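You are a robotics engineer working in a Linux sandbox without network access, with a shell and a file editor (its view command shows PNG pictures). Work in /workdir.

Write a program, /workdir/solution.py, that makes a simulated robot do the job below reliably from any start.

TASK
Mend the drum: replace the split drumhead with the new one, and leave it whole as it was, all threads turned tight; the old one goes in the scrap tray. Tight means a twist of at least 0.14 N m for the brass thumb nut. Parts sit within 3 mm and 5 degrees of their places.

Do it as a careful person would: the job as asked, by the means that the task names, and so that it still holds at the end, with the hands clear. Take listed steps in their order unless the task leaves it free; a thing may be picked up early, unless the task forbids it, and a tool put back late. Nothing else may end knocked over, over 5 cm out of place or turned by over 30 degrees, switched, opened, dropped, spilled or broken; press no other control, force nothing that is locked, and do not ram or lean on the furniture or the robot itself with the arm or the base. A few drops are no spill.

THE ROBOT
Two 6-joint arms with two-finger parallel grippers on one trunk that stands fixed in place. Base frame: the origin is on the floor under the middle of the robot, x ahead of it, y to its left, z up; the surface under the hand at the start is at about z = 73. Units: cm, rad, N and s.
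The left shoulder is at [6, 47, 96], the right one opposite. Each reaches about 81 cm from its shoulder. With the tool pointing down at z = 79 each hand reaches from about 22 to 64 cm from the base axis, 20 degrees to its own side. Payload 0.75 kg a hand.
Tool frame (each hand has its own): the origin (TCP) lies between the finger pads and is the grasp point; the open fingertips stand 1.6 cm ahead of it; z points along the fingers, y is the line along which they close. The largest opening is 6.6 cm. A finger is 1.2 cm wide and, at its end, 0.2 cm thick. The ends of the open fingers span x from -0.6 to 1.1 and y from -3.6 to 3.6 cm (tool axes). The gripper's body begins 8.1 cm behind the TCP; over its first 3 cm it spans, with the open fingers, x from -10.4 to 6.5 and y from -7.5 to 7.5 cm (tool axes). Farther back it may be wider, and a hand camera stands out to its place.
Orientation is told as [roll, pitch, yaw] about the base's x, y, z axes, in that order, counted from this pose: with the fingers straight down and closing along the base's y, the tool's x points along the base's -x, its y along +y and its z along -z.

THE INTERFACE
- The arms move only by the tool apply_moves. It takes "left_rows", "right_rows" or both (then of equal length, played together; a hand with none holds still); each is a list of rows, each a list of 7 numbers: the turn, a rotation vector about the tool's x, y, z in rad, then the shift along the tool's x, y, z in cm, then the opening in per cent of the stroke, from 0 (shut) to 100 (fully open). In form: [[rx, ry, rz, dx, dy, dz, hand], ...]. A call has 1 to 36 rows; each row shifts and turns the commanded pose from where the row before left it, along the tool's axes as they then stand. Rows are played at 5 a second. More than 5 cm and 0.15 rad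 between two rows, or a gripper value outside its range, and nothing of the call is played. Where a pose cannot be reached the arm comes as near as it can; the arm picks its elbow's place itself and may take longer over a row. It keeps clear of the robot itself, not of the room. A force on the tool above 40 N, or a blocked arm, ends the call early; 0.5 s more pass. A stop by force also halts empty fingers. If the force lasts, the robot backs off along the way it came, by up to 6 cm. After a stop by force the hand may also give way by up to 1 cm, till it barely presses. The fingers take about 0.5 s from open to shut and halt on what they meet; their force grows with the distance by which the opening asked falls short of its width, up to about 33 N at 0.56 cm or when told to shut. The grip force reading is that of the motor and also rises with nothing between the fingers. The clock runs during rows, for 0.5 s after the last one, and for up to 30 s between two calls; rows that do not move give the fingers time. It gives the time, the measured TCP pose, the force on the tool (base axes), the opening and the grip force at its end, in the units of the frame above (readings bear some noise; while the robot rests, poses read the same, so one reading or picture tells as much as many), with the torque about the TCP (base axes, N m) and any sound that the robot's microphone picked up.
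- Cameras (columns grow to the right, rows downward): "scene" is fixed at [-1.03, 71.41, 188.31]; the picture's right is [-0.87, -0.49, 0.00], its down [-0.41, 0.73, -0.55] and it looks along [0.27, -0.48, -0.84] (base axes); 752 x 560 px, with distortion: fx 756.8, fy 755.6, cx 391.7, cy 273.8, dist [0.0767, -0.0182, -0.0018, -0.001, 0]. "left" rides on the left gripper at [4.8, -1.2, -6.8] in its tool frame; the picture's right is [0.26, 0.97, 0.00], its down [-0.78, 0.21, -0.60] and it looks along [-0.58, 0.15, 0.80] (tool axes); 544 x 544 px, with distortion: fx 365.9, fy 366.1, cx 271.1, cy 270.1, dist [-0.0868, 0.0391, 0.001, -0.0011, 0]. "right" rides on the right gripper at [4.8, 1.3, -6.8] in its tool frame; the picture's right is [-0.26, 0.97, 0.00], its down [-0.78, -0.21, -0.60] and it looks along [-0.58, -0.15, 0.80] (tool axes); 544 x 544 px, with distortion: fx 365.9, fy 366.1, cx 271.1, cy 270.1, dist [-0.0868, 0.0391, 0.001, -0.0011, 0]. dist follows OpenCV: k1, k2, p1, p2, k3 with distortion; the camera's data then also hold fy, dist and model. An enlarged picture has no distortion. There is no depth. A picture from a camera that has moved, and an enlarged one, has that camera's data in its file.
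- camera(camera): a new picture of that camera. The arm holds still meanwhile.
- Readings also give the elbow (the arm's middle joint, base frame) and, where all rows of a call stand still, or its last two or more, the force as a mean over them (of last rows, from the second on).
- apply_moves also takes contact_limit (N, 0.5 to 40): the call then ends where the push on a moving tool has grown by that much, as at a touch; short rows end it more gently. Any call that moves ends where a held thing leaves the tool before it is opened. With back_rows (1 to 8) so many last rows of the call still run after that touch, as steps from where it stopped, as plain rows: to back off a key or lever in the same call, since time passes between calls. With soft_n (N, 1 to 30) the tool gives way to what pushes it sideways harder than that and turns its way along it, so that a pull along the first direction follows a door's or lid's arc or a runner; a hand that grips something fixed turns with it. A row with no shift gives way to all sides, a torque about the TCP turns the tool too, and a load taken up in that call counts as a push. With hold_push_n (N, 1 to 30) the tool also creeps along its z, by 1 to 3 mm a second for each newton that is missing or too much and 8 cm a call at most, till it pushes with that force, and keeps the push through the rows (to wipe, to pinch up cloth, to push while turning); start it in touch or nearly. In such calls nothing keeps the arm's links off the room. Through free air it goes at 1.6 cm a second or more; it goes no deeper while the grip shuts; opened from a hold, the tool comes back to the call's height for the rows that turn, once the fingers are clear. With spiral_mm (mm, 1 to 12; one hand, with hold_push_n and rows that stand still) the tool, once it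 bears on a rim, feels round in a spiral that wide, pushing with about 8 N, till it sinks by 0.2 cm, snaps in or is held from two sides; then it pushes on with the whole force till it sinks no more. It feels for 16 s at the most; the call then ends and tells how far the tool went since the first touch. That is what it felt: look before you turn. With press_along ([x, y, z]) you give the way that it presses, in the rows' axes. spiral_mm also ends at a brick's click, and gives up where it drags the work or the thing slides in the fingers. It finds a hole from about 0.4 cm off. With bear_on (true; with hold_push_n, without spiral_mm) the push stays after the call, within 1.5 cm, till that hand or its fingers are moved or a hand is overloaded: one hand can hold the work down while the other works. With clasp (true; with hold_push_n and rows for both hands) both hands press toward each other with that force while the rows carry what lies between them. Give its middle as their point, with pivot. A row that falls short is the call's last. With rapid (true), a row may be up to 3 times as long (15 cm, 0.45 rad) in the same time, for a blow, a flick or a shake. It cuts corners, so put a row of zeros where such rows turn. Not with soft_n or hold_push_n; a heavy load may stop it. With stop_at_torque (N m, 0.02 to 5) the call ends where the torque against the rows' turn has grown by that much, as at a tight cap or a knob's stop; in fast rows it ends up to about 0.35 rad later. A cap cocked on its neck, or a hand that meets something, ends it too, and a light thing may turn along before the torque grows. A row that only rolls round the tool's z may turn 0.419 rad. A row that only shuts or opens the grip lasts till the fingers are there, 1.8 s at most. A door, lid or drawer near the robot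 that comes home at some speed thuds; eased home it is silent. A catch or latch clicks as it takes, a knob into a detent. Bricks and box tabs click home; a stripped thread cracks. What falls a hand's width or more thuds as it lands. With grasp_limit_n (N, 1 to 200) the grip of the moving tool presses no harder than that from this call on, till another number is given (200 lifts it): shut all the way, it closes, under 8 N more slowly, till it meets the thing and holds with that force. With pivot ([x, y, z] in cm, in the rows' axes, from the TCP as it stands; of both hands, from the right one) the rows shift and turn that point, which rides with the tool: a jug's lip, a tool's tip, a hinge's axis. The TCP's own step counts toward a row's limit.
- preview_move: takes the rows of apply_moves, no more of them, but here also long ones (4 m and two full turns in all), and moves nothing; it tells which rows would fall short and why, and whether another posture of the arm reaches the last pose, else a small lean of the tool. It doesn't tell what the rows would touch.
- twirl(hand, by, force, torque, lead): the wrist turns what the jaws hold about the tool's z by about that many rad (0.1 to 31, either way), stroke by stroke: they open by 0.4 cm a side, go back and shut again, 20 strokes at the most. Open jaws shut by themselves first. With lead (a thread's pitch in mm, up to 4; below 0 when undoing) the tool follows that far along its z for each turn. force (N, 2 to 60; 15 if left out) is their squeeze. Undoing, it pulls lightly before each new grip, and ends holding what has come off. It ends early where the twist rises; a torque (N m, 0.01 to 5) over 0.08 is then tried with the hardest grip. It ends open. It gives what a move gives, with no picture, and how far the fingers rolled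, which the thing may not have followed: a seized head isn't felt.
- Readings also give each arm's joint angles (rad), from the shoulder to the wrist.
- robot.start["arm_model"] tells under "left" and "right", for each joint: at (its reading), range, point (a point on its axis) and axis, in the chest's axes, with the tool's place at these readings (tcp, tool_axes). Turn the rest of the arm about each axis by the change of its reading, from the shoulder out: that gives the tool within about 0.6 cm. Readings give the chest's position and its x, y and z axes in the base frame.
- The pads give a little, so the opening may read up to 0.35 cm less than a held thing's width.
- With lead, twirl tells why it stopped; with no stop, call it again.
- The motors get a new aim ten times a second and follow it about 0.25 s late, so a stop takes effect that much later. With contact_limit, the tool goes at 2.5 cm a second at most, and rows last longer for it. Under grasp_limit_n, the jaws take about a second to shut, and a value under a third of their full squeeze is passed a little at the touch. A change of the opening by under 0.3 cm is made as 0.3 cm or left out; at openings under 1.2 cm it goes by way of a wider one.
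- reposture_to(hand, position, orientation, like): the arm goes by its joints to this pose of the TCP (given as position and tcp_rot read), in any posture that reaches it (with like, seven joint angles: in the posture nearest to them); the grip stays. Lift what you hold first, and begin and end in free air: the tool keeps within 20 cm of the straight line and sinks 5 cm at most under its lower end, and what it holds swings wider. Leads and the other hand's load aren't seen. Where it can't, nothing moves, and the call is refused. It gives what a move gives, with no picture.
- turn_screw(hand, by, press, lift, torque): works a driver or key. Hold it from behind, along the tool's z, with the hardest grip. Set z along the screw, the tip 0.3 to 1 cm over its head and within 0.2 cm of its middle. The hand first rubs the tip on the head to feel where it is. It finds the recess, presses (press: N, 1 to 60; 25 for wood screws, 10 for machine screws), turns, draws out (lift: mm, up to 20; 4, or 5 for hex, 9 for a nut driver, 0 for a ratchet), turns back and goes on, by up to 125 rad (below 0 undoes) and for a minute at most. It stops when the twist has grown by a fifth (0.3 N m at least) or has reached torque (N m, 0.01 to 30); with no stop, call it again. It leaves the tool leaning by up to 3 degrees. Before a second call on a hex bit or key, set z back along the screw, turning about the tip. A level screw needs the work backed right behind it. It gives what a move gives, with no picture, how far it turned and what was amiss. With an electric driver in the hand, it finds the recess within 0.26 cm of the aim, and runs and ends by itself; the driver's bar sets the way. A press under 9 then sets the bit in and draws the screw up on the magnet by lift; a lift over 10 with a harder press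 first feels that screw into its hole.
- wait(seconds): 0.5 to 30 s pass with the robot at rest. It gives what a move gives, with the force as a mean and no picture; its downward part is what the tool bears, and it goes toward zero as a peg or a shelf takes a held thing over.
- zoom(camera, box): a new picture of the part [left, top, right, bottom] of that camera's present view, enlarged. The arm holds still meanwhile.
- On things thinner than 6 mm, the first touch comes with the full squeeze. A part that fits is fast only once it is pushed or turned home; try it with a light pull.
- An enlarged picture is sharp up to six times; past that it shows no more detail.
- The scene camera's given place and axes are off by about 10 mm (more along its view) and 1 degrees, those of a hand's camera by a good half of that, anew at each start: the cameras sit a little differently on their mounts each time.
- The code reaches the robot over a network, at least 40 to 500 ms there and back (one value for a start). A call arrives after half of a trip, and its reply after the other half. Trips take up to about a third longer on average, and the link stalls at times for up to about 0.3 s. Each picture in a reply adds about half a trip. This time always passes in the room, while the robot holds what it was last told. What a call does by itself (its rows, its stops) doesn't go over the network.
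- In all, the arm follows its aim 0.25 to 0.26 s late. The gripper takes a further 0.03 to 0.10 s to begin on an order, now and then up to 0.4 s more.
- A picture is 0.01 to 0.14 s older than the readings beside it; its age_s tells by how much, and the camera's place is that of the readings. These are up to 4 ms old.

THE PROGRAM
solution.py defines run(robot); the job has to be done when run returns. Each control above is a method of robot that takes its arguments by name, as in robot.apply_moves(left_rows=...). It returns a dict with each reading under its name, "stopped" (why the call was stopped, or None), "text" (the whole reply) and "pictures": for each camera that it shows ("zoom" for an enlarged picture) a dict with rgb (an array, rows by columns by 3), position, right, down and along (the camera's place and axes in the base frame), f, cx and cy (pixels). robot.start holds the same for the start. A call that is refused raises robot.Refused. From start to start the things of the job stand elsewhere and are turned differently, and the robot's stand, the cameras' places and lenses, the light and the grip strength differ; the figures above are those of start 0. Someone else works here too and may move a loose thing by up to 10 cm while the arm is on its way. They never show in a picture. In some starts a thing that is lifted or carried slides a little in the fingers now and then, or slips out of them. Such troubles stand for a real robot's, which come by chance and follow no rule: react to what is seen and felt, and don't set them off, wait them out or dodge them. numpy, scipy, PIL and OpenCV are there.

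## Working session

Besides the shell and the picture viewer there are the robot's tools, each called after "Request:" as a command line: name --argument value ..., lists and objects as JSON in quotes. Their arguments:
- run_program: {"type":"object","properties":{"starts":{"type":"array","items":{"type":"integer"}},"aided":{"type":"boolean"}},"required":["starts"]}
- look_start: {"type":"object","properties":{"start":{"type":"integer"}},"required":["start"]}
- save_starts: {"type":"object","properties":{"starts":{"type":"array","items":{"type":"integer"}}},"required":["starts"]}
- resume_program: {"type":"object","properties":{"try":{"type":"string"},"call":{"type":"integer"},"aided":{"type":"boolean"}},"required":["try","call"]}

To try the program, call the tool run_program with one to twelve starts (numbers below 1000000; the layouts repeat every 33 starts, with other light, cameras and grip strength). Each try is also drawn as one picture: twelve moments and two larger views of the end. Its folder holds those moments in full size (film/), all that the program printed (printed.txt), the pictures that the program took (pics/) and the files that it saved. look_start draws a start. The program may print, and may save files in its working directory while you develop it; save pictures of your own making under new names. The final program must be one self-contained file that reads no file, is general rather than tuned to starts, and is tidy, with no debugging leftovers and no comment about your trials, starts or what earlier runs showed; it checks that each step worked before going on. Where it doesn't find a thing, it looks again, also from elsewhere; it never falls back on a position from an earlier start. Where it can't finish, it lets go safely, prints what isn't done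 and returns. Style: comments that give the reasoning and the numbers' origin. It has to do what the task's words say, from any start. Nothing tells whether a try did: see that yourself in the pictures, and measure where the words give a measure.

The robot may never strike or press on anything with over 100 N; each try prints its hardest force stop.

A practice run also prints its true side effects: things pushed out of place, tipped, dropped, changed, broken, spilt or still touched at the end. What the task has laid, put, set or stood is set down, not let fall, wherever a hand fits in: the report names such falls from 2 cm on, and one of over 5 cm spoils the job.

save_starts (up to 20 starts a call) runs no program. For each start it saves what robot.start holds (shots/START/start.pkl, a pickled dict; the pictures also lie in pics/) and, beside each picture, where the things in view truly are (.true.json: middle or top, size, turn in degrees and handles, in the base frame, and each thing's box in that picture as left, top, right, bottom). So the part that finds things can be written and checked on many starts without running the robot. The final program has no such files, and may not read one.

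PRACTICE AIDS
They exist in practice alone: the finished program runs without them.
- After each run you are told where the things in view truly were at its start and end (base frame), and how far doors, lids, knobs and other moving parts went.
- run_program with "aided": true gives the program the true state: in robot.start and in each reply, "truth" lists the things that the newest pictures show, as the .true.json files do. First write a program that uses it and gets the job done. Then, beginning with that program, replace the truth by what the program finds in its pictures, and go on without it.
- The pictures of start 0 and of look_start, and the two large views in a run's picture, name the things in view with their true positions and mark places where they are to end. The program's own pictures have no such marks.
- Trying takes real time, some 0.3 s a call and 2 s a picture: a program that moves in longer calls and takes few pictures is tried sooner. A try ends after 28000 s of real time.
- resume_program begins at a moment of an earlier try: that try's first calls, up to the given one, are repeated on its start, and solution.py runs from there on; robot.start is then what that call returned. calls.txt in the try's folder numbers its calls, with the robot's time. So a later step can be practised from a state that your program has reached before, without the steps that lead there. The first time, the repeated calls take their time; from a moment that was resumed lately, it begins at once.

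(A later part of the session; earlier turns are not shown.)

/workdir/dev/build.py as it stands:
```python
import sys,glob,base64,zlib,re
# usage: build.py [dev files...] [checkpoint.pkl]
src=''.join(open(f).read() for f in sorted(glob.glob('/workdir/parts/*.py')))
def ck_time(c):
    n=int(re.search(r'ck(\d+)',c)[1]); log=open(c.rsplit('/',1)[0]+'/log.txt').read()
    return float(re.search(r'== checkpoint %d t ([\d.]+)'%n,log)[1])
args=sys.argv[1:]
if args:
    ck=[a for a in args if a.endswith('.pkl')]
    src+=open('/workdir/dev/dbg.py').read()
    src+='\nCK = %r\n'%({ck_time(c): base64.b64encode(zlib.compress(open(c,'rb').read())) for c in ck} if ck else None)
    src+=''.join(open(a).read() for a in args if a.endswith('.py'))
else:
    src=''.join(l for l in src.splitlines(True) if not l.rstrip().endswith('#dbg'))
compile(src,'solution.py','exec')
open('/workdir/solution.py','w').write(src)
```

```bash
cd /workdir && cat parts/75_heads.py
```

```text
# ---------------------------------------------------------------- the drumheads
# A head is too wide for the jaws, so it is taken from the side, between its ring's foot and its
# skin. Poses here are told in a level frame under the head, with x along the hand's way in.

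DIP = 0.61      # the hand's slope on its way in: its rail then clears nuts and tray by a centimetre
ALIGNED = 0.09  # once squeezed, the head turns until the hand slopes this much against it
SAGGED = -0.1   # and this much where its far side hangs free
TILT = 0.21     # a head slopes this much as it leaves the shell or meets it
EDGE_OPEN = 3.9
EDGE_FORCE = 13
OLD_DEPTH, NEW_DEPTH = 0.7, 1.2  # of the lower pad under the ring; 0.7 stops 2 mm short of the shell
DEEP = 1.5      # and that of the second grip on the old head
ALL_ROUND = np.arange(0, 2 * math.pi, 0.13)
# The ways in that pass between two studs (drum's frame), and those that do so with room to spare.
GAPS, MID_GAPS = (np.add.outer((np.arange(6) + 0.5) * math.pi / 3, 0.1 * np.arange(-n, n + 1)).ravel() for n in (2, 1))
HEAD_CORNERS = np.array([heading(a) * RING_R + UP * RING_FOOT for a in np.arange(12) * math.pi / 6])


def sideways(r, z, dip, side, width):
    """The tool pose with the lower fingertip r short of the middle, at height z."""
    along, x = rot([0, dip, 0])[:, 0], np.array([0.0, side, 0.0])
    middle = np.array([-r, 0, z]) + rot([0, dip, 0])[:, 2] * width / 2
    return pose(middle - TIP * along - PAD_MIDDLE * x, np.c_[x, np.cross(along, x), along])


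def edge_grip(dip, side, depth):
    """The tool pose with the lower pad under the ring by `depth` and the upper tip on the skin."""
    width = (SKIN - RING_FOOT + depth * math.sin(dip)) / math.cos(dip)
    return sideways(RING_R - depth * math.cos(dip), RING_FOOT - depth * math.sin(dip), dip, side, width)


def tilted(angle, r, z):
    """A head raised at its near side, about a level line r beyond its middle and at height z."""
    return pose([r, 0, z], rot([0, angle, 0])) @ pose([-r, 0, -z])


def holds_head(arm):
    return 0.3 < arm.width < 3.0 and arm.opening == 0


def lifting_way(side, depth, support):
    """Over the start, the start, the grip, then up: the head pivots on its support's far rim
    while the hand levels out, and is pushed on a little so that its far ring does not hook the rim."""
    G = edge_grip(DIP, side, depth)
    start = shifted(G, [-2.8 - depth, 0, 0])
    rising = [pose([on, 0, 0]) @ tilted(TILT * t, support, SHELL_TOP)
              @ edge_grip(DIP + t * t * (ALIGNED - DIP), side, depth) for t, on in ((0.35, 0), (0.7, 0.25), (1, 0.7))]
    return [shifted(start, UP * 6), start, G, *rising, *(shifted(rising[-1], [0.6, 0, z]) for z in (1.5, 5))]


def old_head_way(side):
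    """The shell leaves room for a shallow grip only. So once the old head is tilted, the open hand
    pushes it on against the far studs, 1.4 cm away, and slides deeper under it for a second grip."""
    way = lifting_way(side, OLD_DEPTH, SHELL_R)[:6]
    deep = shifted(way[5], [1.5 + DEEP - OLD_DEPTH, 0, 0.5])
    return way + [deep, shifted(deep, [-0.9, 0, 1.5]), shifted(deep, [-0.9, 0, 5])]


def new_head_way(side):
    return lifting_way(side, NEW_DEPTH, REST_R)


def turning_way(side, by):
    """In to the grip as for lifting, round the drum's axis, and out again."""
    way_in = lifting_way(side, OLD_DEPTH, SHELL_R)[:3]
    return [flat(0, 0, 0, -by / 2) @ T for T in way_in] + [flat(0, 0, 0, by / 2) @ T for T in way_in[::-1]]


def tray_way(side):
    """Over the tray, down till the far edge is on its floor, then the open hand lowers the near
    edge, steep enough for the tray's rim, and draws out."""
    floor = pose([1.0, 0, TRAY_FLOOR - RING_FOOT])
    G = floor @ tilted(0.45, RING_R, RING_FOOT) @ edge_grip(ALIGNED, side, DEEP)
    low = [sideways(r, z, dip, side, 3.0) for r, z, dip in ((5.9, 4.2, 0.7), (6.6, 1.9, 0.82), (8.2, 3.0, 0.82))]
    return [shifted(G, UP * 6), shifted(G, UP * 0.8), G, *low, shifted(low[-1], UP * 7)]


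def seating_way(side):
    """Over the shell, the far ring down beyond its rim and drawn back against it; then the open
    hand draws its lower fingertip out over the near rim, and the ring slides down off it. The hand
    comes in flatter, so that even a head that hangs steeply in the fingers reaches over the far rim."""
    above, G = (tilted(TILT, SHELL_R, SHELL_TOP) @ tilted(-flatter, -RING_R, RING_FOOT)
                @ edge_grip(ALIGNED, side, NEW_DEPTH) for flatter in (0.14, 0))
    low = [sideways(r, z, dip, side, 4.6) for r, z, dip in ((7.4, 6.15, 0.36), (8.6, 6.0, 0.5), (11.5, 6.0, 0.55))]
    return [shifted(above, [1.3, 0, 6.5]), shifted(above, [1.3, 0, 4.0]), shifted(G, [1.1, 0, 0]),
            shifted(G, [-0.1, 0, 0]), *low, shifted(low[-1], UP * 7)]


class Heads(Hoops):

    def way_in(self, arm, base, way, yaws, least=0.3, watched=False):
        """The frame, turned about `base` by one of the yaws, in which this arm can go the way with the most
        room, if need be in the other's view; returns that room (less a cost for awkwardness) and the frame."""
        options = []
        for yaw in yaws:
            frame = base @ flat(0, 0, 0, yaw)
            across = abs(wrap(bearing(frame[:3, 0]) - arm.toward(base[:3, 3])))
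            poses = [frame @ T for T in way]
            room = min(2.5, *(self.bench.clearance(apply(T, GRIPPER)) for T in poses))
            wrist = arm.distance(apply(poses[2], -UP * 20))
            if room > least and wrist < REACH + 3:
                options.append((room - 0.8 * abs(across - 0.9) - 0.02 * wrist, yaw, frame, poses))
        for score, _, frame, poses in sorted(options, reverse=True):
            reached = arm.through(poses, spare=0.15) is not None  # a closer look will shift the frame a little
            if reached and (not watched or self.lookout(arm, poses) is not None):
                return score, frame
        return -np.inf, None

    def plan_carry(self, source, least=0.3, yaws=ALL_ROUND):
        """How to carry the old head from the drum to the tray, or a head from elsewhere to the
        drum: the arm, the side its camera is on, and the frames at both ends; or None."""
        old = source is self.drum
        goal, lifting, laying = (self.tray, old_head_way, tray_way) if old else (self.drum, new_head_way, seating_way)
        options = [(-np.inf, 0, None)]
        for arm in self.arms:
            for side in (1, -1):
                a, A = self.way_in(arm, source.T, lifting(side), GAPS if old else yaws, least)
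                if A is not None:
                    b, B = self.way_in(arm, goal.T, laying(side), ALL_ROUND if old else GAPS, least, watched=not old)
                    options.append((a + b, -len(options), (arm, side, A, B)))
        return max(options)[2]

    def make_room(self):
        """While the hoop or the bare shell gives a handle on the drum: turn it, and shift it if need
        be, so that a hand has a way in between two studs for each head, and one can lay the hoop aside.
        A move aims for more room than would do, as it lands a centimetre or two off."""
        def roomy(T, least, spare):
            self.drum.T = T
            grips = ((arm, grip) for arm, grip in self.hoop_grips(T) if arm.distance((T @ grip)[:3, 3]) < REACH - 1.5)
            if self.hoop_on and all(self.hoop_place(arm, grip, [spare]) is None for arm, grip in grips):
                return False
            return (not self.head_on or self.plan_carry(self.drum, least)) and self.plan_carry(self.new_head, least)

        self.drum.top = HOOP_TOP if self.hoop_on else STUD_TOP
        for _ in range(3):
            self.locate(self.drum, self.drum_shape, "drum")
            now, places = self.drum.T, self.drum_places(25)
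            if roomy(now, 0.6, 1.5):
                return
            shifts = [p - now[:2, 3] for p in places if not (p % 3).any()]
            moves = sorted([(0, 0, turn) for turn in (-0.5, -0.25, 0.25, 0.5)]
                           + [(*d, turn) for d in shifts for turn in (-0.35, 0, 0.35)],
                           key=lambda m: norm(m[:2]) + 8 * abs(m[2]))
            goals = [shifted(now @ flat(0, 0, 0, turn), [x, y, 0]) for x, y, turn in moves
                     if norm((x, y, 8 * turn)) > 1.9]  # a smaller move cannot be made
            goal = next((T for needs in ((0.9, 2.0), (0.5, 1.0)) for T in goals if roomy(T, *needs)), None)
            self.drum.T = now
            LOG('make room', None if goal is None else untwist(inv(now) @ goal))  #dbg
            if goal is None:
                return
            self.shift_drum(goal)

    def grip_edge(self, arm, thing, shape, frame, way, force):
        """Close on a head's edge. Returns the frame as seen from close by, or None where the head
        was not there."""
        yaw = bearing(frame[:3, 0])
        self.go(arm, arm.through([frame @ T for T in way]), EDGE_OPEN)
        arm.move(frame @ way[1], step=1.5)
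        T = self.close_look(arm.look(), thing, shape, step=0.15, tilt=0.015, rise=0.5)
        if T is None:
            arm.move(frame @ way[0])
            return None
        # Tilt errors of this view grow with distance, so go by where it shows the near edge.
        edge = apply(T, (rot(-UP * bearing(T[:3, 0])) @ heading(yaw)) * -RING_R + UP * RING_FOOT)
        frame = flat(*(edge + heading(yaw) * RING_R - UP * RING_FOOT), yaw)
        arm.settle(frame @ way[1], (0.5, 0.25, 0.5), tries=2)
        arm.move(frame @ way[2], step=0.6)
        arm.settle(frame @ way[2], (0.3, 0.2, 0.12), point=UP * TIP)
        arm.hand(0, force)
        LOG('edge', arm.width, untwist(inv(frame @ way[2]) @ arm.T), brief(arm.robot, 'head', 'shell'))  #dbg
        return frame

    def lift_head(self, arm, thing, shape, frame, way):
        """Take a head by its edge and lift it; False where it was not there or is not held."""
        frame = self.grip_edge(arm, thing, shape, frame, way, EDGE_FORCE)
        if frame is None:
            return False
        way = [frame @ T for T in way]
        if holds_head(arm):
            stopped = arm.move(*way[3:6], step=0.5, turn=0.05)
            arm.picture(); LOG('raised', arm.width, untwist(inv(way[5]) @ arm.T), brief(arm.robot, 'head', 'shell'))  #dbg
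            if thing is self.drum and holds_head(arm) and not stopped:
                arm.hand(2.6)
                arm.move(way[6], step=0.4)
                keep(arm.picture(), 'deep'); LOG('pushed', arm.width, untwist(inv(way[6]) @ arm.T), brief(arm.robot, 'head', 'shell'))  #dbg
                arm.hand(0, EDGE_FORCE)
            stopped = stopped or arm.move(way[-2], step=0.5) or arm.move(way[-1], step=0.8)
            keep(arm.picture(), 'lifted'); LOG('lifted', arm.width, brief(arm.robot, 'head', 'shell', 'rest'))  #dbg
            if holds_head(arm) and not stopped:
                return True
        if holds_head(arm):
            arm.move(*way[5:1:-1], step=0.5, turn=0.05)
        if arm.width > 0.3:
            arm.hand(EDGE_OPEN)
        arm.move(shifted(arm.T, -3.5 * frame[:3, 0]), step=0.6)
        arm.rise(5)
        return False

    def take_old_head(self):
        """Returns the arm that holds it and its way into the tray."""
        for _ in range(4):
            self.locate(self.tray, TRAY, "tray")
            self.locate(self.drum, self.drum_shape, "drum")
            plan = self.plan_carry(self.drum) or self.plan_carry(self.drum, least=0.0)
            if plan is None:
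                raise Trouble("there is no room for a hand to take the old head to the tray")
            arm, side, A, B = plan
            LOG('old head', arm.side, side, bearing(A[:3, 0]), bearing(B[:3, 0]))  #dbg
            if self.lift_head(arm, self.drum, self.drum_shape, A, old_head_way(side)):
                self.head_on, arm.load = False, apply(inv(edge_grip(SAGGED, side, DEEP)), HEAD_CORNERS)
                return arm, side, B
            self.centre_head()
        raise Trouble("the old head could not be lifted")

    def scrap_old_head(self):
        arm, side, frame = self.take_old_head()
        way = [frame @ T for T in tray_way(side)]
        self.go(arm, arm.through(way), pace=0.6)
        if holds_head(arm):
            arm.move(way[1], step=1.0)
            arm.move(way[2], step=0.3)
            LOG('in tray', arm.width, brief(arm.robot, 'split'))  #dbg
            arm.hand(3.0)
            for T in way[3:6]:
                arm.move(T, step=0.5, turn=0.05)
            arm.move(way[6], step=1.5)
        arm.load = NOTHING
        head = Thing(levelled(self.tray.T, TABLE + TRAY_FLOOR - RING_FOOT), RING_R, 0.0)
        T = self.locate(head, HEAD, "old head", step=0.3, tilt=0.1, rise=0.5)[0]
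        LOG('old head lies', lean_of(T), self.tray.gap(apply(T, UP * SKIN)), brief(arm.robot, 'split', 'tray'))  #dbg
        if lean_of(T) > 0.1 or self.tray.gap(apply(T, UP * SKIN)) > -RING_R + 1:
            self.amiss.append("the old head does not lie flat in the tray")

    def take_new_head(self):
        """Returns the arm that holds it, the side its camera is on, and its frame at the drum."""
        for _ in range(4):
            self.locate(self.new_head, HEAD, "new head")
            self.locate(self.drum, self.drum_shape, "drum")
            plan = self.plan_carry(self.new_head)
            if plan is None:
                self.make_room()
                plan = self.plan_carry(self.new_head) or self.plan_carry(self.new_head, least=0.0)
            if plan is None:
                raise Trouble("there is no room for a hand to take the new head to the drum")
            arm, side, A, B = plan
            LOG('new head', arm.side, side, bearing(A[:3, 0]), bearing(B[:3, 0]))  #dbg
            if self.lift_head(arm, self.new_head, HEAD, A, new_head_way(side)):
                self.new_head.half = REST_R  # what stays behind
                return arm, side, B
        raise Trouble("the new head could not be lifted")

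    def seat_new_head(self):
        self.lay_head(*self.take_new_head())
        checkpoint(self, 'head laid')  #dbg
        self.centre_head()

    def lay_head(self, arm, side, frame):
        """Lay the held head on the shell, under the eye of the free hand."""
        grip, way = edge_grip(ALIGNED, side, NEW_DEPTH), seating_way(side)
        self.head_on, arm.load = False, apply(inv(edge_grip(SAGGED, side, NEW_DEPTH)), HEAD_CORNERS)
        for _ in range(3):
            self.watch(arm, [frame @ T for T in way])
            shot = self.watched(arm)
            shot.hide(apply(arm.T @ inv(grip), HEAD_CORNERS))
            shot.hide(apply(arm.T, arm.load))
            drum = self.drum_in(shot)
            if drum is not None:
                break
            self.locate(self.drum, self.drum_shape, "drum", self.other(arm))
            frame = self.way_in(arm, self.drum.T, way, GAPS, watched=True)[1]
            if frame is None:
                raise Trouble("there is no room for the hand beside the drum")
        else:
            raise Trouble("the drum is not to be seen")
        frame = flat(*drum[:3, 3], bearing(frame[:3, 0]))
        self.go(arm, arm.through([frame @ T for T in way]), pace=0.6, company=True)
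        if holds_head(arm):
            arm.move(frame @ way[1], step=0.8)
            off = self.head_offset(arm, side, frame)
            way = [frame @ shifted(T, -off if i < 4 else off * [0, -1, 0]) for i, T in enumerate(way)]
            arm.settle(way[1], (0.2, 0.3, 0.3), 0.01, tries=3, point=apply(inv(grip), UP * SKIN))
            arm.move(way[2], step=0.3)
            arm.move(way[3], step=0.3)
            arm.hand(3.0)
            for T in way[4:7]:
                arm.move(T, step=0.3, turn=0.04, width=4.6)
            arm.move(way[7], step=1.5)
        arm.load = NOTHING

    def head_offset(self, arm, side, frame):
        """How far the free hand sees the held head from where it should be, in the frame's axes. The
        far side sags until the shell bears it, so this goes by the near edge, and sideways by the middle.
        Several sags are tried, since from a wrong one the fit settles on the shell's rim below."""
        shot = self.watched(arm)
        held = [arm.T @ inv(edge_grip(dip, side, NEW_DEPTH)) for dip in (ALIGNED, 0, SAGGED, 2 * SAGGED)]
        fit = max((match([shot], HEAD, T, step=0.25, tilt=0.1, rise=1.0) for T in held), key=lambda fit: fit.share)
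        keep(shot, 'whead', (HEAD, fit.T)); LOG('head seen', fit.share, fit.count, untwist(inv(held[0]) @ fit.T), brief(arm.robot, 'new', 'shell'))  #dbg
        points = [[-RING_R, 0, RING_FOOT], UP * SKIN]
        near, middle = apply(inv(frame) @ fit.T, points) - apply(inv(frame) @ held[0], points)
        return np.array([near[0], middle[1], near[2]]) * (fit.share > CLEAR)

    def centre_head(self):
        """A head that lies off the middle rides on the shell's rim and hangs low on the side where
        it juts out. Pushed in from there, it drops over the rim. One that has come to lie on a stud
        would drag the drum along, so it is laid anew."""
        for _ in range(6):
            head = Thing(self.drum.T, RING_R, SKIN)
            T, shot = self.locate(head, HEAD, "drumhead", step=0.25, tilt=0.15, rise=1.0)
            middle = apply(T, UP * SKIN)
            LOG('centre', lean_of(T), middle, brief(self.arms[0].robot, 'new', 'shell'))  #dbg
            if lean_of(T) < 0.035 and middle[2] < TABLE + SKIN + 0.35:
                self.head_on = True
                return
            low = unit(T[:3, 2] * [1, 1, 0])
            under = [flat(*(middle - d)[:2], TABLE, bearing(self.drum.T[:3, 0]))
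                     for d in (0.7 * low, *(2 * heading(k * math.pi / 3) for k in range(6)))]
            shell = max((match_turned(shot, SHELL, guess, ORIGIN, 0.17, cover=(HEAD, T)) for guess in under),
                        key=lambda fit: fit.share)
            keep(shot, 'shell', (SHELL, shell.T)); LOG('shell', shell.share, shell.count, shell.T[:3, 3], low)  #dbg
            self.drum.T = levelled(shell.T, TABLE) if shell.share > SEEN else under[0]
            off = (middle - self.drum.at) * [1, 1, 0]
            side = unit(off) if norm(off) > 1.2 else low  # a small offset tells its way less surely than the tilt
            studs = apply(self.drum.T, [stud(k) for k in range(6)])
            on_stud = head.gap(studs).min() < STUD_R and middle[2] > TABLE + STUD_TOP + 0.3
            if not (on_stud and self.relay_head(T, side)):
                self.push_head(T, side, np.clip(off @ side, 0.3, 3.0) + 0.4)
        raise Trouble("a drumhead does not sit on the shell")

    def relay_head(self, T, jutting):
        """Take the head at T by the side that juts out and lay it on the shell again; False where
        no hand has a way in there."""
        yaws = [yaw for yaw in MID_GAPS if self.drum.T[:3, :3] @ heading(yaw) @ jutting < -0.5]
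        plan = self.plan_carry(Thing(pose(T[:3, 3], self.drum.T[:3, :3]), RING_R, SKIN), 0.0, yaws)
        LOG('relay', plan and (plan[0].side, plan[1], bearing(plan[2][:3, 0]), bearing(plan[3][:3, 0])))  #dbg
        if plan is not None:
            arm, side, A, B = plan
            if self.lift_head(arm, Thing(T, RING_R, SKIN), HEAD, A, new_head_way(side)):
                self.lay_head(arm, side, B)
        return plan is not None

    def turn_head(self, by):
        """Turn the seated head a little on the shell."""
        self.locate(self.drum, self.drum_shape, "drum")
        options = [(*self.way_in(arm, self.drum.T, turning_way(side, by), MID_GAPS), arm, side)
                   for arm in self.arms for side in (1, -1)]
        _, frame, arm, side = max(options, key=lambda option: option[0])
        way = turning_way(side, by)
        if frame is not None:
            frame = self.grip_edge(arm, self.drum, self.drum_shape, frame, way, 5)
        if frame is not None:
            arm.move(frame @ way[3], step=0.3)
            LOG('turned', arm.width, brief(arm.robot, 'new', 'shell'))  #dbg
            arm.hand(EDGE_OPEN)
            arm.move(frame @ way[4], step=0.6)
            arm.move(frame @ way[5], step=1.5)

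    def fit_hoop(self):
        """Where the hoop cannot be eased down, it and the head are out of round against each other,
        which a small turn of the head puts right. Pressing comes last, as it can wedge the two together."""
        for attempt in range(6):
            self.put_hoop_on()
            if self.ease_hoop((20, 30, 30, 30) if attempt > 1 else ()):
                return
            checkpoint(self, 'hoop caught')  #dbg
            self.park_hoop()
            self.turn_head(0.19)  # the two fit alike every 20 degrees
            self.centre_head()
        raise Trouble("the hoop does not go down on the head")

    def push_head(self, T, side, by):
        """Push the head at T in from that side with the shut fingers, clear of the studs."""
        from_stud = wrap(bearing(side) - bearing(self.drum.T[:3, 0]), math.pi / 3)
        out = heading(bearing(side) - from_stud + math.copysign(max(abs(from_stud), 0.26), from_stud))
        tip = apply(T, UP * RING_FOOT + RING_R * unit(out @ T[:3, :3] * [1, 1, 0])) + 0.4 * out - 0.1 * UP
        for lean in (0.0, 0.15, 0.3, 0.45, 0.6):
            for arm in sorted(self.arms, key=lambda a: a.distance(tip)):
                R = rot(np.cross(heading(arm.toward(tip)), UP) * lean) @ downward(tip, bearing(-out))[:3, :3]
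                G = pose(tip - R[:, 2] * TIP, R)
                way = [shifted(G, d) for d in (side * 0.9 + UP * 5, side * 0.9, -side * by, side * 0.9 + UP * 5)]
                q = arm.through(way)
                if q is not None:
                    self.go(arm, q, 0.0)
                    arm.move(way[1], step=1.0)
                    arm.settle(way[1], (0.3, 0.3, 0.2), tries=2)
                    arm.move(way[2], step=0.25, touching=True)
                    LOG('push', arm.side, lean, by, untwist(inv(way[2]) @ arm.T), brief(arm.robot, 'new', 'shell'))  #dbg
                    arm.move(shifted(arm.T, side + 2 * UP), step=0.5)
                    arm.move(way[3], step=1.5)
                    return
        raise Trouble("a drumhead lies askew, out of reach")
```

```bash
cd /workdir && python3 dev/build.py && python3 dev/lint.py; wc solution.py; grep -n "dbg\|LOG(\|checkpoint\|keep(\|open(" solution.py | head; awk 'length>125' solution.py | head; cp solution.py /tmp/prod_v4.py
```

```text
undefined set()
unused {'run'}
unknown attrs set()
long lines []
  2730  17781 134538 solution.py
```

Request:
run_program --starts '[112,113,114,115,116,117,118,119,120,121,122,125]'

```text
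start 112: the program ran to its end; ended at 3244 s after 1919 calls; force stops 0; side effects: none; picture: runs/078_start112/film.png
truly, at the start (base frame, cm): blue drum shell middle [46.5, -12.4, 76.2], turned -87.0 degrees; drum hoop middle [46.5, -12.4, 79.0], turned -87.0 degrees; new drumhead middle [36.4, -37.1, 77.5], turned -117.0 degrees; brass thumb nut middle [52.2, -21.1, 79.5], turned -87.0 degrees; brass thumb nut middle [56.9, -11.8, 79.5], turned -87.0 degrees; brass thumb nut middle [51.2, -3.1, 79.5], turned -87.0 degrees; brass thumb nut middle [40.8, -3.7, 79.5], turned -87.0 degrees; brass thumb nut middle [36.1, -13.0, 79.5], turned -87.0 degrees; brass thumb nut middle [41.8, -21.7, 79.5], turned -87.0 degrees; split drumhead middle [46.5, -12.4, 78.0], turned -87.0 degrees; drum scrap top [47.2, 28.1, 73.4], turned -87.0 degrees; round wooden rest middle [36.4, -37.1, 75.5], turned -117.0 degrees; scrap tray middle [47.2, 28.1, 74.4], turned -87.0 degrees; drum leaflet middle [76.3, -10.8, 86.3], turned -78.0 degrees
truly, at the end (base frame, cm): blue drum shell middle [47.2, -12.7, 76.2], turned -91.0 degrees; drum hoop middle [47.3, -12.7, 78.9], turned -91.0 degrees; new drumhead middle [47.3, -12.7, 78.0], turned -74.0 degrees; brass thumb nut middle [52.3, -21.8, 79.5], turned -62.0 degrees; brass thumb nut middle [57.6, -12.8, 79.5], turned -8.0 degrees; brass thumb nut middle [52.6, -3.7, 79.5], turned -78.0 degrees; brass thumb nut middle [42.2, -3.6, 79.5], turned 117.0 degrees; brass thumb nut middle [36.8, -12.5, 79.5], turned 97.0 degrees; brass thumb nut middle [41.9, -21.6, 79.5], turned 135.0 degrees; split drumhead middle [46.8, 28.3, 74.1], turned -64.0 degrees; drum scrap top [47.2, 28.1, 73.4], turned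 -87.0 degrees; round wooden rest middle [36.4, -37.1, 75.5], turned -117.0 degrees; scrap tray middle [47.2, 28.1, 74.4], turned -87.0 degrees
The drum is mended.

start 113: the program ran to its end; ended at 3401 s after 1760 calls; force stops 0; side effects: none; picture: runs/078_start113/film.png
truly, at the start (base frame, cm): blue drum shell middle [41.2, 4.6, 76.2], turned -67.0 degrees; drum hoop middle [41.2, 4.6, 79.0], turned -67.0 degrees; new drumhead middle [43.5, -24.0, 77.5], turned -91.0 degrees; brass thumb nut middle [49.6, -1.7, 79.5], turned -67.0 degrees; brass thumb nut middle [50.8, 8.6, 79.5], turned -67.0 degrees; brass thumb nut middle [42.5, 14.9, 79.5], turned -67.0 degrees; brass thumb nut middle [32.9, 10.8, 79.5], turned -67.0 degrees; brass thumb nut middle [31.7, 0.5, 79.5], turned -67.0 degrees; brass thumb nut middle [40.0, -5.8, 79.5], turned -67.0 degrees; split drumhead middle [41.2, 4.6, 78.0], turned -67.0 degrees; drum scrap top [44.4, 39.5, 73.4], turned -101.0 degrees; scrap tray middle [44.4, 39.5, 74.4], turned -101.0 degrees
truly, at the end (base frame, cm): blue drum shell middle [41.4, 4.5, 76.2], turned -66.0 degrees; drum hoop middle [41.4, 4.6, 78.9], turned -66.0 degrees; new drumhead middle [41.4, 4.5, 78.0], turned -166.0 degrees; brass thumb nut middle [49.8, -1.6, 79.5], turned -69.0 degrees; brass thumb nut middle [50.9, 8.7, 79.5], turned -14.0 degrees; brass thumb nut middle [42.5, 14.9, 79.5], turned -127.0 degrees; brass thumb nut middle [33.0, 10.7, 79.5], turned 73.0 degrees; brass thumb nut middle [31.9, 0.3, 79.5], turned 118.0 degrees; brass thumb nut middle [40.3, -5.8, 79.5], turned 131.0 degrees; split drumhead middle [44.5, 39.5, 74.1], turned 160.0 degrees; drum scrap top [44.4, 39.5,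 73.4], turned -101.0 degrees; scrap tray middle [44.4, 39.5, 74.4], turned -101.0 degrees; round wooden rest middle [43.5, -24.0, 75.5], turned -91.0 degrees
The drum is mended.

start 114: the program ran to its end; ended at 2928 s after 1766 calls; force stops 0; side effects: none; picture: runs/078_start114/film.png
truly, at the start (base frame, cm): blue drum shell middle [43.8, -17.1, 76.2], turned -120.0 degrees; drum hoop middle [43.8, -17.1, 79.0], turned -120.0 degrees; new drumhead middle [42.5, -49.0, 77.5], turned -80.0 degrees; brass thumb nut middle [43.8, -27.5, 79.5], turned -120.0 degrees; brass thumb nut middle [52.8, -22.3, 79.5], turned -120.0 degrees; brass thumb nut middle [52.8, -11.9, 79.5], turned -120.0 degrees; brass thumb nut middle [43.7, -6.7, 79.5], turned -120.0 degrees; brass thumb nut middle [34.8, -11.9, 79.5], turned -120.0 degrees; brass thumb nut middle [34.8, -22.3, 79.5], turned -120.0 degrees; split drumhead middle [43.8, -17.1, 78.0], turned -120.0 degrees; drum scrap top [37.9, 14.1, 73.4], turned -97.0 degrees; scrap tray middle [37.9, 14.1, 74.4], turned -97.0 degrees; drum leaflet middle [72.6, -15.1, 86.3], turned -89.0 degrees
truly, at the end (base frame, cm): blue drum shell middle [43.8, -17.4, 76.2], turned -120.0 degrees; drum hoop middle [43.8, -17.3, 78.9], turned -120.0 degrees; new drumhead middle [43.9, -17.4, 78.0], turned 81.0 degrees; brass thumb nut middle [43.7, -27.8, 79.5], turned -97.0 degrees; brass thumb nut middle [52.7, -22.7, 79.5], turned -89.0 degrees; brass thumb nut middle [52.8, -12.3, 79.5], turned 175.0 degrees; brass thumb nut middle [43.8, -7.0, 79.5], turned 114.0 degrees; brass thumb nut middle [34.8, -12.1, 79.5], turned 57.0 degrees; brass thumb nut middle [34.7, -22.5, 79.5], turned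 138.0 degrees; split drumhead middle [37.6, 15.6, 74.1], turned -67.0 degrees; drum scrap top [37.9, 14.1, 73.4], turned -97.0 degrees; round wooden rest middle [42.5, -49.0, 75.5], turned -80.0 degrees
The drum is mended.

start 115: the program ran to its end; ended at 2779 s after 1777 calls; force stops 0; side effects: none; picture: runs/078_start115/film.png
truly, at the start (base frame, cm): blue drum shell middle [43.6, 3.1, 76.2], turned -68.0 degrees; drum hoop middle [43.6, 3.1, 79.0], turned -68.0 degrees; new drumhead middle [35.5, -23.5, 77.5], turned -78.0 degrees; brass thumb nut middle [51.8, -3.3, 79.5], turned -68.0 degrees; brass thumb nut middle [53.3, 7.0, 79.5], turned -68.0 degrees; brass thumb nut middle [45.1, 13.4, 79.5], turned -68.0 degrees; brass thumb nut middle [35.5, 9.6, 79.5], turned -68.0 degrees; brass thumb nut middle [34.0, -0.7, 79.5], turned -68.0 degrees; brass thumb nut middle [42.1, -7.2, 79.5], turned -68.0 degrees; split drumhead middle [43.6, 3.1, 78.0], turned -68.0 degrees; drum scrap top [42.1, 31.3, 73.4], turned -97.0 degrees; round wooden rest middle [35.5, -23.5, 75.5], turned -78.0 degrees; scrap tray middle [42.1, 31.3, 74.4], turned -97.0 degrees
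truly, at the end (base frame, cm): blue drum shell middle [44.1, 3.5, 76.2], turned -66.0 degrees; drum hoop middle [44.3, 3.6, 78.9], turned -66.0 degrees; new drumhead middle [44.3, 3.6, 78.0], turned -173.0 degrees; brass thumb nut middle [52.6, -2.6, 79.5], turned -73.0 degrees; brass thumb nut middle [53.6, 7.8, 79.5], turned -19.0 degrees; brass thumb nut middle [45.2, 13.9, 79.5], turned 175.0 degrees; brass thumb nut middle [35.7, 9.6, 79.5], turned 156.0 degrees; brass thumb nut middle [34.6, -0.7, 79.5], turned 90.0 degrees; brass thumb nut middle [43.1, -6.8, 79.5], turned 166.0 degrees; split drumhead middle [43.7, 32.0, 74.1], turned 152.0 degrees; drum scrap top [42.1, 31.3, 73.4], turned -97.0 degrees; round wooden rest middle [35.5, -23.5, 75.5], turned -78.0 degrees; scrap tray middle [42.1, 31.3, 74.4], turned -97.0 degrees
The drum is mended.

start 116: the program ran to its end; ended at 3341 s after 1997 calls; force stops 0; side effects: none; picture: runs/078_start116/film.png
truly, at the start (base frame, cm): blue drum shell middle [41.4, -4.1, 76.2], turned -67.0 degrees; drum hoop middle [41.4, -4.1, 79.0], turned -67.0 degrees; new drumhead middle [43.2, -28.9, 77.5], turned -94.0 degrees; brass thumb nut middle [49.7, -10.3, 79.5], turned -67.0 degrees; brass thumb nut middle [51.0, 0.0, 79.5], turned -67.0 degrees; brass thumb nut middle [42.7, 6.2, 79.5], turned -67.0 degrees; brass thumb nut middle [33.1, 2.2, 79.5], turned -67.0 degrees; brass thumb nut middle [31.8, -8.1, 79.5], turned -67.0 degrees; brass thumb nut middle [40.1, -14.4, 79.5], turned -67.0 degrees; split drumhead middle [41.4, -4.1, 78.0], turned -67.0 degrees; drum scrap top [33.5, 33.3, 73.4], turned -96.0 degrees; scrap tray middle [33.5, 33.3, 74.4], turned -96.0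 degrees; drum leaflet middle [69.6, 4.8, 86.3], turned -87.0 degrees
truly, at the end (base frame, cm): blue drum shell middle [41.5, -4.4, 76.2], turned -66.0 degrees; drum hoop middle [41.4, -4.4, 78.9], turned -66.0 degrees; new drumhead middle [41.4, -4.4, 78.0], turned 12.0 degrees; brass thumb nut middle [49.9, -10.5, 79.5], turned -72.0 degrees; brass thumb nut middle [51.0, -0.1, 79.5], turned -78.0 degrees; brass thumb nut middle [42.6, 5.9, 79.5], turned -57.0 degrees; brass thumb nut middle [33.1, 1.7, 79.5], turned -159.0 degrees; brass thumb nut middle [32.0, -8.7, 79.5], turned 145.0 degrees; brass thumb nut middle [40.5, -14.7, 79.5], turned -58.0 degrees; split drumhead middle [33.6, 31.3, 74.1], turned -134.0 degrees; drum scrap top [33.5, 33.3, 73.4], turned -96.0 degrees; scrap tray middle [33.5, 33.3, 74.4], turned -96.0 degrees; round wooden rest middle [43.2, -28.9, 75.5], turned -94.0 degrees
The drum is mended.

start 117: the program ran to its end; ended at 2635 s after 1863 calls; force stops 0; side effects: none; picture: runs/078_start117/film.png
truly, at the start (base frame, cm): blue drum shell middle [38.5, -9.0, 76.2], turned -109.0 degrees; drum hoop middle [38.5, -9.0, 79.0], turned -109.0 degrees; new drumhead middle [50.3, -35.6, 77.5], turned -94.0 degrees; brass thumb nut middle [40.5, -19.2, 79.5], turned -109.0 degrees; brass thumb nut middle [48.3, -12.4, 79.5], turned -109.0 degrees; brass thumb nut middle [46.3, -2.2, 79.5], turned -109.0 degrees; brass thumb nut middle [36.5, 1.2, 79.5], turned -109.0 degrees; brass thumb nut middle [28.7, -5.6, 79.5], turned -109.0 degrees; brass thumb nut middle [30.6, -15.8, 79.5], turned -109.0 degrees; split drumhead middle [38.5, -9.0, 78.0], turned -109.0 degrees; drum scrap top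 [36.3, 19.6, 73.4], turned -86.0 degrees; scrap tray middle [36.3, 19.6, 74.4], turned -86.0 degrees; drum leaflet middle [68.8, 8.5, 86.3], turned -79.0 degrees
truly, at the end (base frame, cm): blue drum shell middle [38.6, -8.3, 76.2], turned -106.0 degrees; drum hoop middle [38.7, -8.3, 78.9], turned -106.0 degrees; new drumhead middle [38.7, -8.4, 78.0], turned -68.0 degrees; brass thumb nut middle [41.2, -18.4, 79.5], turned -83.0 degrees; brass thumb nut middle [48.7, -11.1, 79.5], turned -69.0 degrees; brass thumb nut middle [46.1, -1.0, 79.5], turned -107.0 degrees; brass thumb nut middle [36.1, 1.8, 79.5], turned 105.0 degrees; brass thumb nut middle [28.6, -5.5, 79.5], turned 61.0 degrees; brass thumb nut middle [31.2, -15.6, 79.5], turned 134.0 degrees; split drumhead middle [36.2, 19.2, 74.1], turned -78.0 degrees; drum scrap top [36.3, 19.6, 73.4], turned -86.0 degrees; round wooden rest middle [50.3, -35.5, 75.5], turned -94.0 degrees; scrap tray middle [36.3, 19.6, 74.4], turned -86.0 degrees
The drum is mended.

start 118: the program ran to its end; ended at 3226 s after 1775 calls; force stops 0; side effects: none; picture: runs/078_start118/film.png
truly, at the start (base frame, cm): blue drum shell middle [43.0, -1.8, 76.2], turned -95.0 degrees; drum hoop middle [43.0, -1.8, 79.0], turned -95.0 degrees; new drumhead middle [39.8, -29.3, 77.5], turned -69.0 degrees; brass thumb nut middle [47.4, -11.2, 79.5], turned -95.0 degrees; brass thumb nut middle [53.3, -2.6, 79.5], turned -95.0 degrees; brass thumb nut middle [48.8, 6.7, 79.5], turned -95.0 degrees; brass thumb nut middle [38.5, 7.6, 79.5], turned -94.0 degrees; brass thumb nut middle [32.6, -1.0, 79.5], turned -94.0 degrees; brass thumb nut middle [37.1, -10.4, 79.5], turned -94.0 degrees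; split drumhead middle [43.0, -1.8, 78.0], turned -95.0 degrees; drum scrap top [46.3, 30.4, 73.4], turned -114.0 degrees; scrap tray middle [46.3, 30.4, 74.4], turned -114.0 degrees
truly, at the end (base frame, cm): blue drum shell middle [42.1, -1.7, 76.2], turned -91.0 degrees; drum hoop middle [42.2, -1.7, 78.9], turned -91.0 degrees; new drumhead middle [42.2, -1.7, 78.0], turned 62.0 degrees; brass thumb nut middle [47.2, -10.8, 79.5], turned -91.0 degrees; brass thumb nut middle [47.5, 7.2, 79.5], turned -87.0 degrees; brass thumb nut middle [37.1, 7.3, 79.5], turned 173.0 degrees; split drumhead middle [48.0, 30.9, 74.1], turned -93.0 degrees; drum scrap top [46.3, 30.4, 73.4], turned -114.0 degrees; round wooden rest middle [39.8, -29.3, 75.5], turned -69.0 degrees; scrap tray middle [46.3, 30.4, 74.4], turned -114.0 degrees
The drum is mended.

start 119: the program ran to its end; ended at 3049 s after 2039 calls; force stops 0; side effects: none; picture: runs/078_start119/film.png
truly, at the start (base frame, cm): blue drum shell middle [41.6, 0.8, 76.2], turned -78.0 degrees; drum hoop middle [41.6, 0.8, 79.0], turned -78.0 degrees; new drumhead middle [42.5, -27.2, 77.5], turned -76.0 degrees; brass thumb nut middle [48.5, -6.9, 79.5], turned -78.0 degrees; brass thumb nut middle [51.7, 2.9, 79.5], turned -78.0 degrees; brass thumb nut middle [44.8, 10.7, 79.5], turned -78.0 degrees; brass thumb nut middle [34.6, 8.6, 79.5], turned -78.0 degrees; brass thumb nut middle [31.4, -1.3, 79.5], turned -78.0 degrees; brass thumb nut middle [38.3, -9.1, 79.5], turned -78.0 degrees; split drumhead middle [41.6, 0.8, 78.0], turned -78.0 degrees; drum scrap top [41.7, 34.9, 73.4], turned -94.0 degrees; scrap tray middle [41.7, 34.9, 74.4], turned -94.0 degrees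; drum leaflet middle [67.9, -13.0, 86.3], turned -87.0 degrees
truly, at the end (base frame, cm): blue drum shell middle [42.1, 1.0, 76.2], turned -73.0 degrees; drum hoop middle [42.2, 1.0, 78.9], turned -73.0 degrees; new drumhead middle [42.2, 1.0, 78.0], turned 28.0 degrees; brass thumb nut middle [49.7, -6.0, 79.5], turned -14.0 degrees; brass thumb nut middle [52.1, 4.1, 79.5], turned -33.0 degrees; brass thumb nut middle [44.4, 11.2, 79.5], turned -121.0 degrees; brass thumb nut middle [34.5, 8.1, 79.5], turned -102.0 degrees; brass thumb nut middle [32.2, -2.0, 79.5], turned 118.0 degrees; brass thumb nut middle [39.8, -9.1, 79.5], turned 122.0 degrees; split drumhead middle [43.8, 35.3, 74.1], turned -29.0 degrees; drum scrap top [41.7, 34.9, 73.4], turned -94.0 degrees; scrap tray middle [41.7, 34.9, 74.4], turned -94.0 degrees; round wooden rest middle [42.5, -27.2, 75.5], turned -76.0 degrees
The drum is mended.

start 120: the program ran to its end; ended at 2680 s after 1713 calls; force stops 0; side effects: none; picture: runs/078_start120/film.png
truly, at the start (base frame, cm): blue drum shell middle [39.3, -3.3, 76.2], turned -76.0 degrees; drum hoop middle [39.3, -3.3, 79.0], turned -76.0 degrees; new drumhead middle [37.2, -35.5, 77.5], turned -126.0 degrees; brass thumb nut middle [46.4, -10.9, 79.5], turned -76.0 degrees; brass thumb nut middle [49.4, -0.9, 79.5], turned -76.0 degrees; brass thumb nut middle [42.2, 6.7, 79.5], turned -76.0 degrees; brass thumb nut middle [32.1, 4.2, 79.5], turned -76.0 degrees; brass thumb nut middle [29.2, -5.8, 79.5], turned -76.0 degrees; brass thumb nut middle [36.3, -13.3, 79.5], turned -76.0 degrees; split drumhead middle [39.3, -3.3, 78.0], turned -76.0 degrees; drum scrap top [35.8, 27.8, 73.4], turned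 -101.0 degrees; scrap tray middle [35.8, 27.8, 74.4], turned -101.0 degrees
truly, at the end (base frame, cm): blue drum shell middle [39.4, -3.2, 76.2], turned -76.0 degrees; drum hoop middle [39.5, -3.2, 78.9], turned -77.0 degrees; new drumhead middle [39.5, -3.2, 78.0], turned -170.0 degrees; brass thumb nut middle [46.6, -10.7, 79.5], turned -42.0 degrees; brass thumb nut middle [49.6, -0.7, 79.5], turned -17.0 degrees; brass thumb nut middle [42.4, 6.8, 79.5], turned -165.0 degrees; brass thumb nut middle [32.3, 4.4, 79.5], turned 90.0 degrees; brass thumb nut middle [29.3, -5.6, 79.5], turned 32.0 degrees; brass thumb nut middle [36.5, -13.1, 79.5], turned 101.0 degrees; split drumhead middle [35.4, 26.7, 74.1], turned -41.0 degrees; drum scrap top [35.8, 27.8, 73.4], turned -101.0 degrees; round wooden rest middle [37.2, -35.5, 75.5], turned -126.0 degrees; scrap tray middle [35.8, 27.8, 74.4], turned -101.0 degrees
The drum is mended.

start 121: the program ran to its end; ended at 2892 s after 2108 calls; force stops 0; side effects: none; picture: runs/078_start121/film.png
truly, at the start (base frame, cm): blue drum shell middle [42.5, -2.3, 76.2], turned -76.0 degrees; drum hoop middle [42.5, -2.3, 79.0], turned -76.0 degrees; new drumhead middle [48.2, -31.3, 77.5], turned -122.0 degrees; brass thumb nut middle [49.8, -9.7, 79.5], turned -76.0 degrees; brass thumb nut middle [52.6, 0.3, 79.5], turned -76.0 degrees; brass thumb nut middle [45.4, 7.7, 79.5], turned -76.0 degrees; brass thumb nut middle [35.3, 5.2, 79.5], turned -76.0 degrees; brass thumb nut middle [32.4, -4.8, 79.5], turned -76.0 degrees; brass thumb nut middle [39.7, -12.3, 79.5], turned -76.0 degrees; split drumhead middle [42.5, -2.3, 78.0], turned -76.0 degrees; drum scrap top [49.2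, 28.0, 73.4], turned -86.0 degrees; scrap tray middle [49.2, 28.0, 74.4], turned -86.0 degrees
truly, at the end (base frame, cm): blue drum shell middle [43.3, -2.5, 76.2], turned -80.0 degrees; drum hoop middle [43.3, -2.5, 78.9], turned -80.0 degrees; new drumhead middle [43.3, -2.4, 78.0], turned -25.0 degrees; brass thumb nut middle [49.9, -10.5, 79.5], turned -32.0 degrees; brass thumb nut middle [53.5, -0.7, 79.5], turned -28.0 degrees; brass thumb nut middle [46.9, 7.3, 79.5], turned -145.0 degrees; brass thumb nut middle [36.6, 5.5, 79.5], turned -152.0 degrees; brass thumb nut middle [33.0, -4.2, 79.5], turned 98.0 degrees; brass thumb nut middle [39.7, -12.2, 79.5], turned 45.0 degrees; split drumhead middle [49.8, 26.4, 74.1], turned -122.0 degrees; drum scrap top [49.2, 28.0, 73.4], turned -86.0 degrees; round wooden rest middle [48.2, -31.3, 75.5], turned -122.0 degrees; scrap tray middle [49.2, 28.0, 74.4], turned -86.0 degrees
The drum is mended.

start 122: the program ran to its end; ended at 2565 s after 1781 calls; force stops 0; side effects: none; picture: runs/078_start122/film.png
truly, at the start (base frame, cm): blue drum shell middle [39.5, -1.3, 76.2], turned -123.0 degrees; drum hoop middle [39.5, -1.3, 79.0], turned -123.0 degrees; new drumhead middle [51.5, -34.1, 77.5], turned -76.0 degrees; brass thumb nut middle [38.9, -11.7, 79.5], turned -123.0 degrees; brass thumb nut middle [48.2, -7.0, 79.5], turned -123.0 degrees; brass thumb nut middle [48.8, 3.4, 79.5], turned -123.0 degrees; brass thumb nut middle [40.1, 9.1, 79.5], turned -123.0 degrees; brass thumb nut middle [30.8, 4.4, 79.5], turned -123.0 degrees; brass thumb nut middle [30.2, -6.0, 79.5], turned -123.0 degrees; split drumhead middle [39.5, -1.3, 78.0], turned -123.0 degrees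; drum scrap top [38.2, 30.1, 73.4], turned -96.0 degrees; scrap tray middle [38.2, 30.1, 74.4], turned -96.0 degrees
truly, at the end (base frame, cm): blue drum shell middle [39.5, -1.5, 76.2], turned -124.0 degrees; drum hoop middle [39.5, -1.5, 78.9], turned -124.0 degrees; new drumhead middle [39.5, -1.5, 78.0], turned 43.0 degrees; brass thumb nut middle [38.8, -11.9, 79.5], turned -61.0 degrees; brass thumb nut middle [48.1, -7.3, 79.5], turned -72.0 degrees; brass thumb nut middle [48.8, 3.1, 79.5], turned -142.0 degrees; brass thumb nut middle [40.1, 8.9, 79.5], turned 98.0 degrees; brass thumb nut middle [30.8, 4.3, 79.5], turned 149.0 degrees; brass thumb nut middle [30.1, -6.1, 79.5], turned 132.0 degrees; split drumhead middle [38.1, 30.0, 74.1], turned 158.0 degrees; drum scrap top [38.2, 30.1, 73.4], turned -96.0 degrees; scrap tray middle [38.2, 30.1, 74.4], turned -96.0 degrees; round wooden rest middle [51.5, -34.1, 75.5], turned -76.0 degrees
The drum is mended.

start 125: the program ran to its end; ended at 2733 s after 1835 calls; force stops 0; side effects: none; picture: runs/078_start125/film.png
truly, at the start (base frame, cm): blue drum shell middle [51.1, -12.4, 76.2], turned -122.0 degrees; drum hoop middle [51.1, -12.4, 79.0], turned -122.0 degrees; new drumhead middle [47.7, -47.8, 77.5], turned -112.0 degrees; brass thumb nut middle [50.8, -22.8, 79.5], turned -122.0 degrees; brass thumb nut middle [60.0, -17.9, 79.5], turned -122.0 degrees; brass thumb nut middle [60.3, -7.5, 79.5], turned -122.0 degrees; brass thumb nut middle [51.5, -2.0, 79.5], turned -122.0 degrees; brass thumb nut middle [42.3, -6.9, 79.5], turned -122.0 degrees; brass thumb nut middle [41.9, -17.3, 79.5], turned -122.0 degrees; split drumhead middle [51.1, -12.4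, 78.0], turned -122.0 degrees; drum scrap top [51.6, 20.1, 73.4], turned -116.0 degrees; scrap tray middle [51.6, 20.1, 74.4], turned -116.0 degrees
truly, at the end (base frame, cm): blue drum shell middle [51.3, -13.0, 76.2], turned -124.0 degrees; drum hoop middle [51.4, -13.0, 78.9], turned -124.0 degrees; new drumhead middle [51.4, -13.0, 78.0], turned -111.0 degrees; brass thumb nut middle [50.5, -23.3, 79.5], turned -113.0 degrees; brass thumb nut middle [59.9, -18.8, 79.5], turned -95.0 degrees; brass thumb nut middle [60.7, -8.4, 79.5], turned 178.0 degrees; brass thumb nut middle [52.1, -2.6, 79.5], turned 106.0 degrees; brass thumb nut middle [42.7, -7.1, 79.5], turned 78.0 degrees; brass thumb nut middle [41.9, -17.5, 79.5], turned -166.0 degrees; split drumhead middle [53.6, 20.2, 74.1], turned 8.0 degrees; drum scrap top [51.6, 20.1, 73.4], turned -116.0 degrees; round wooden rest middle [47.7, -47.8, 75.5], turned -112.0 degrees
The drum is mended.
```

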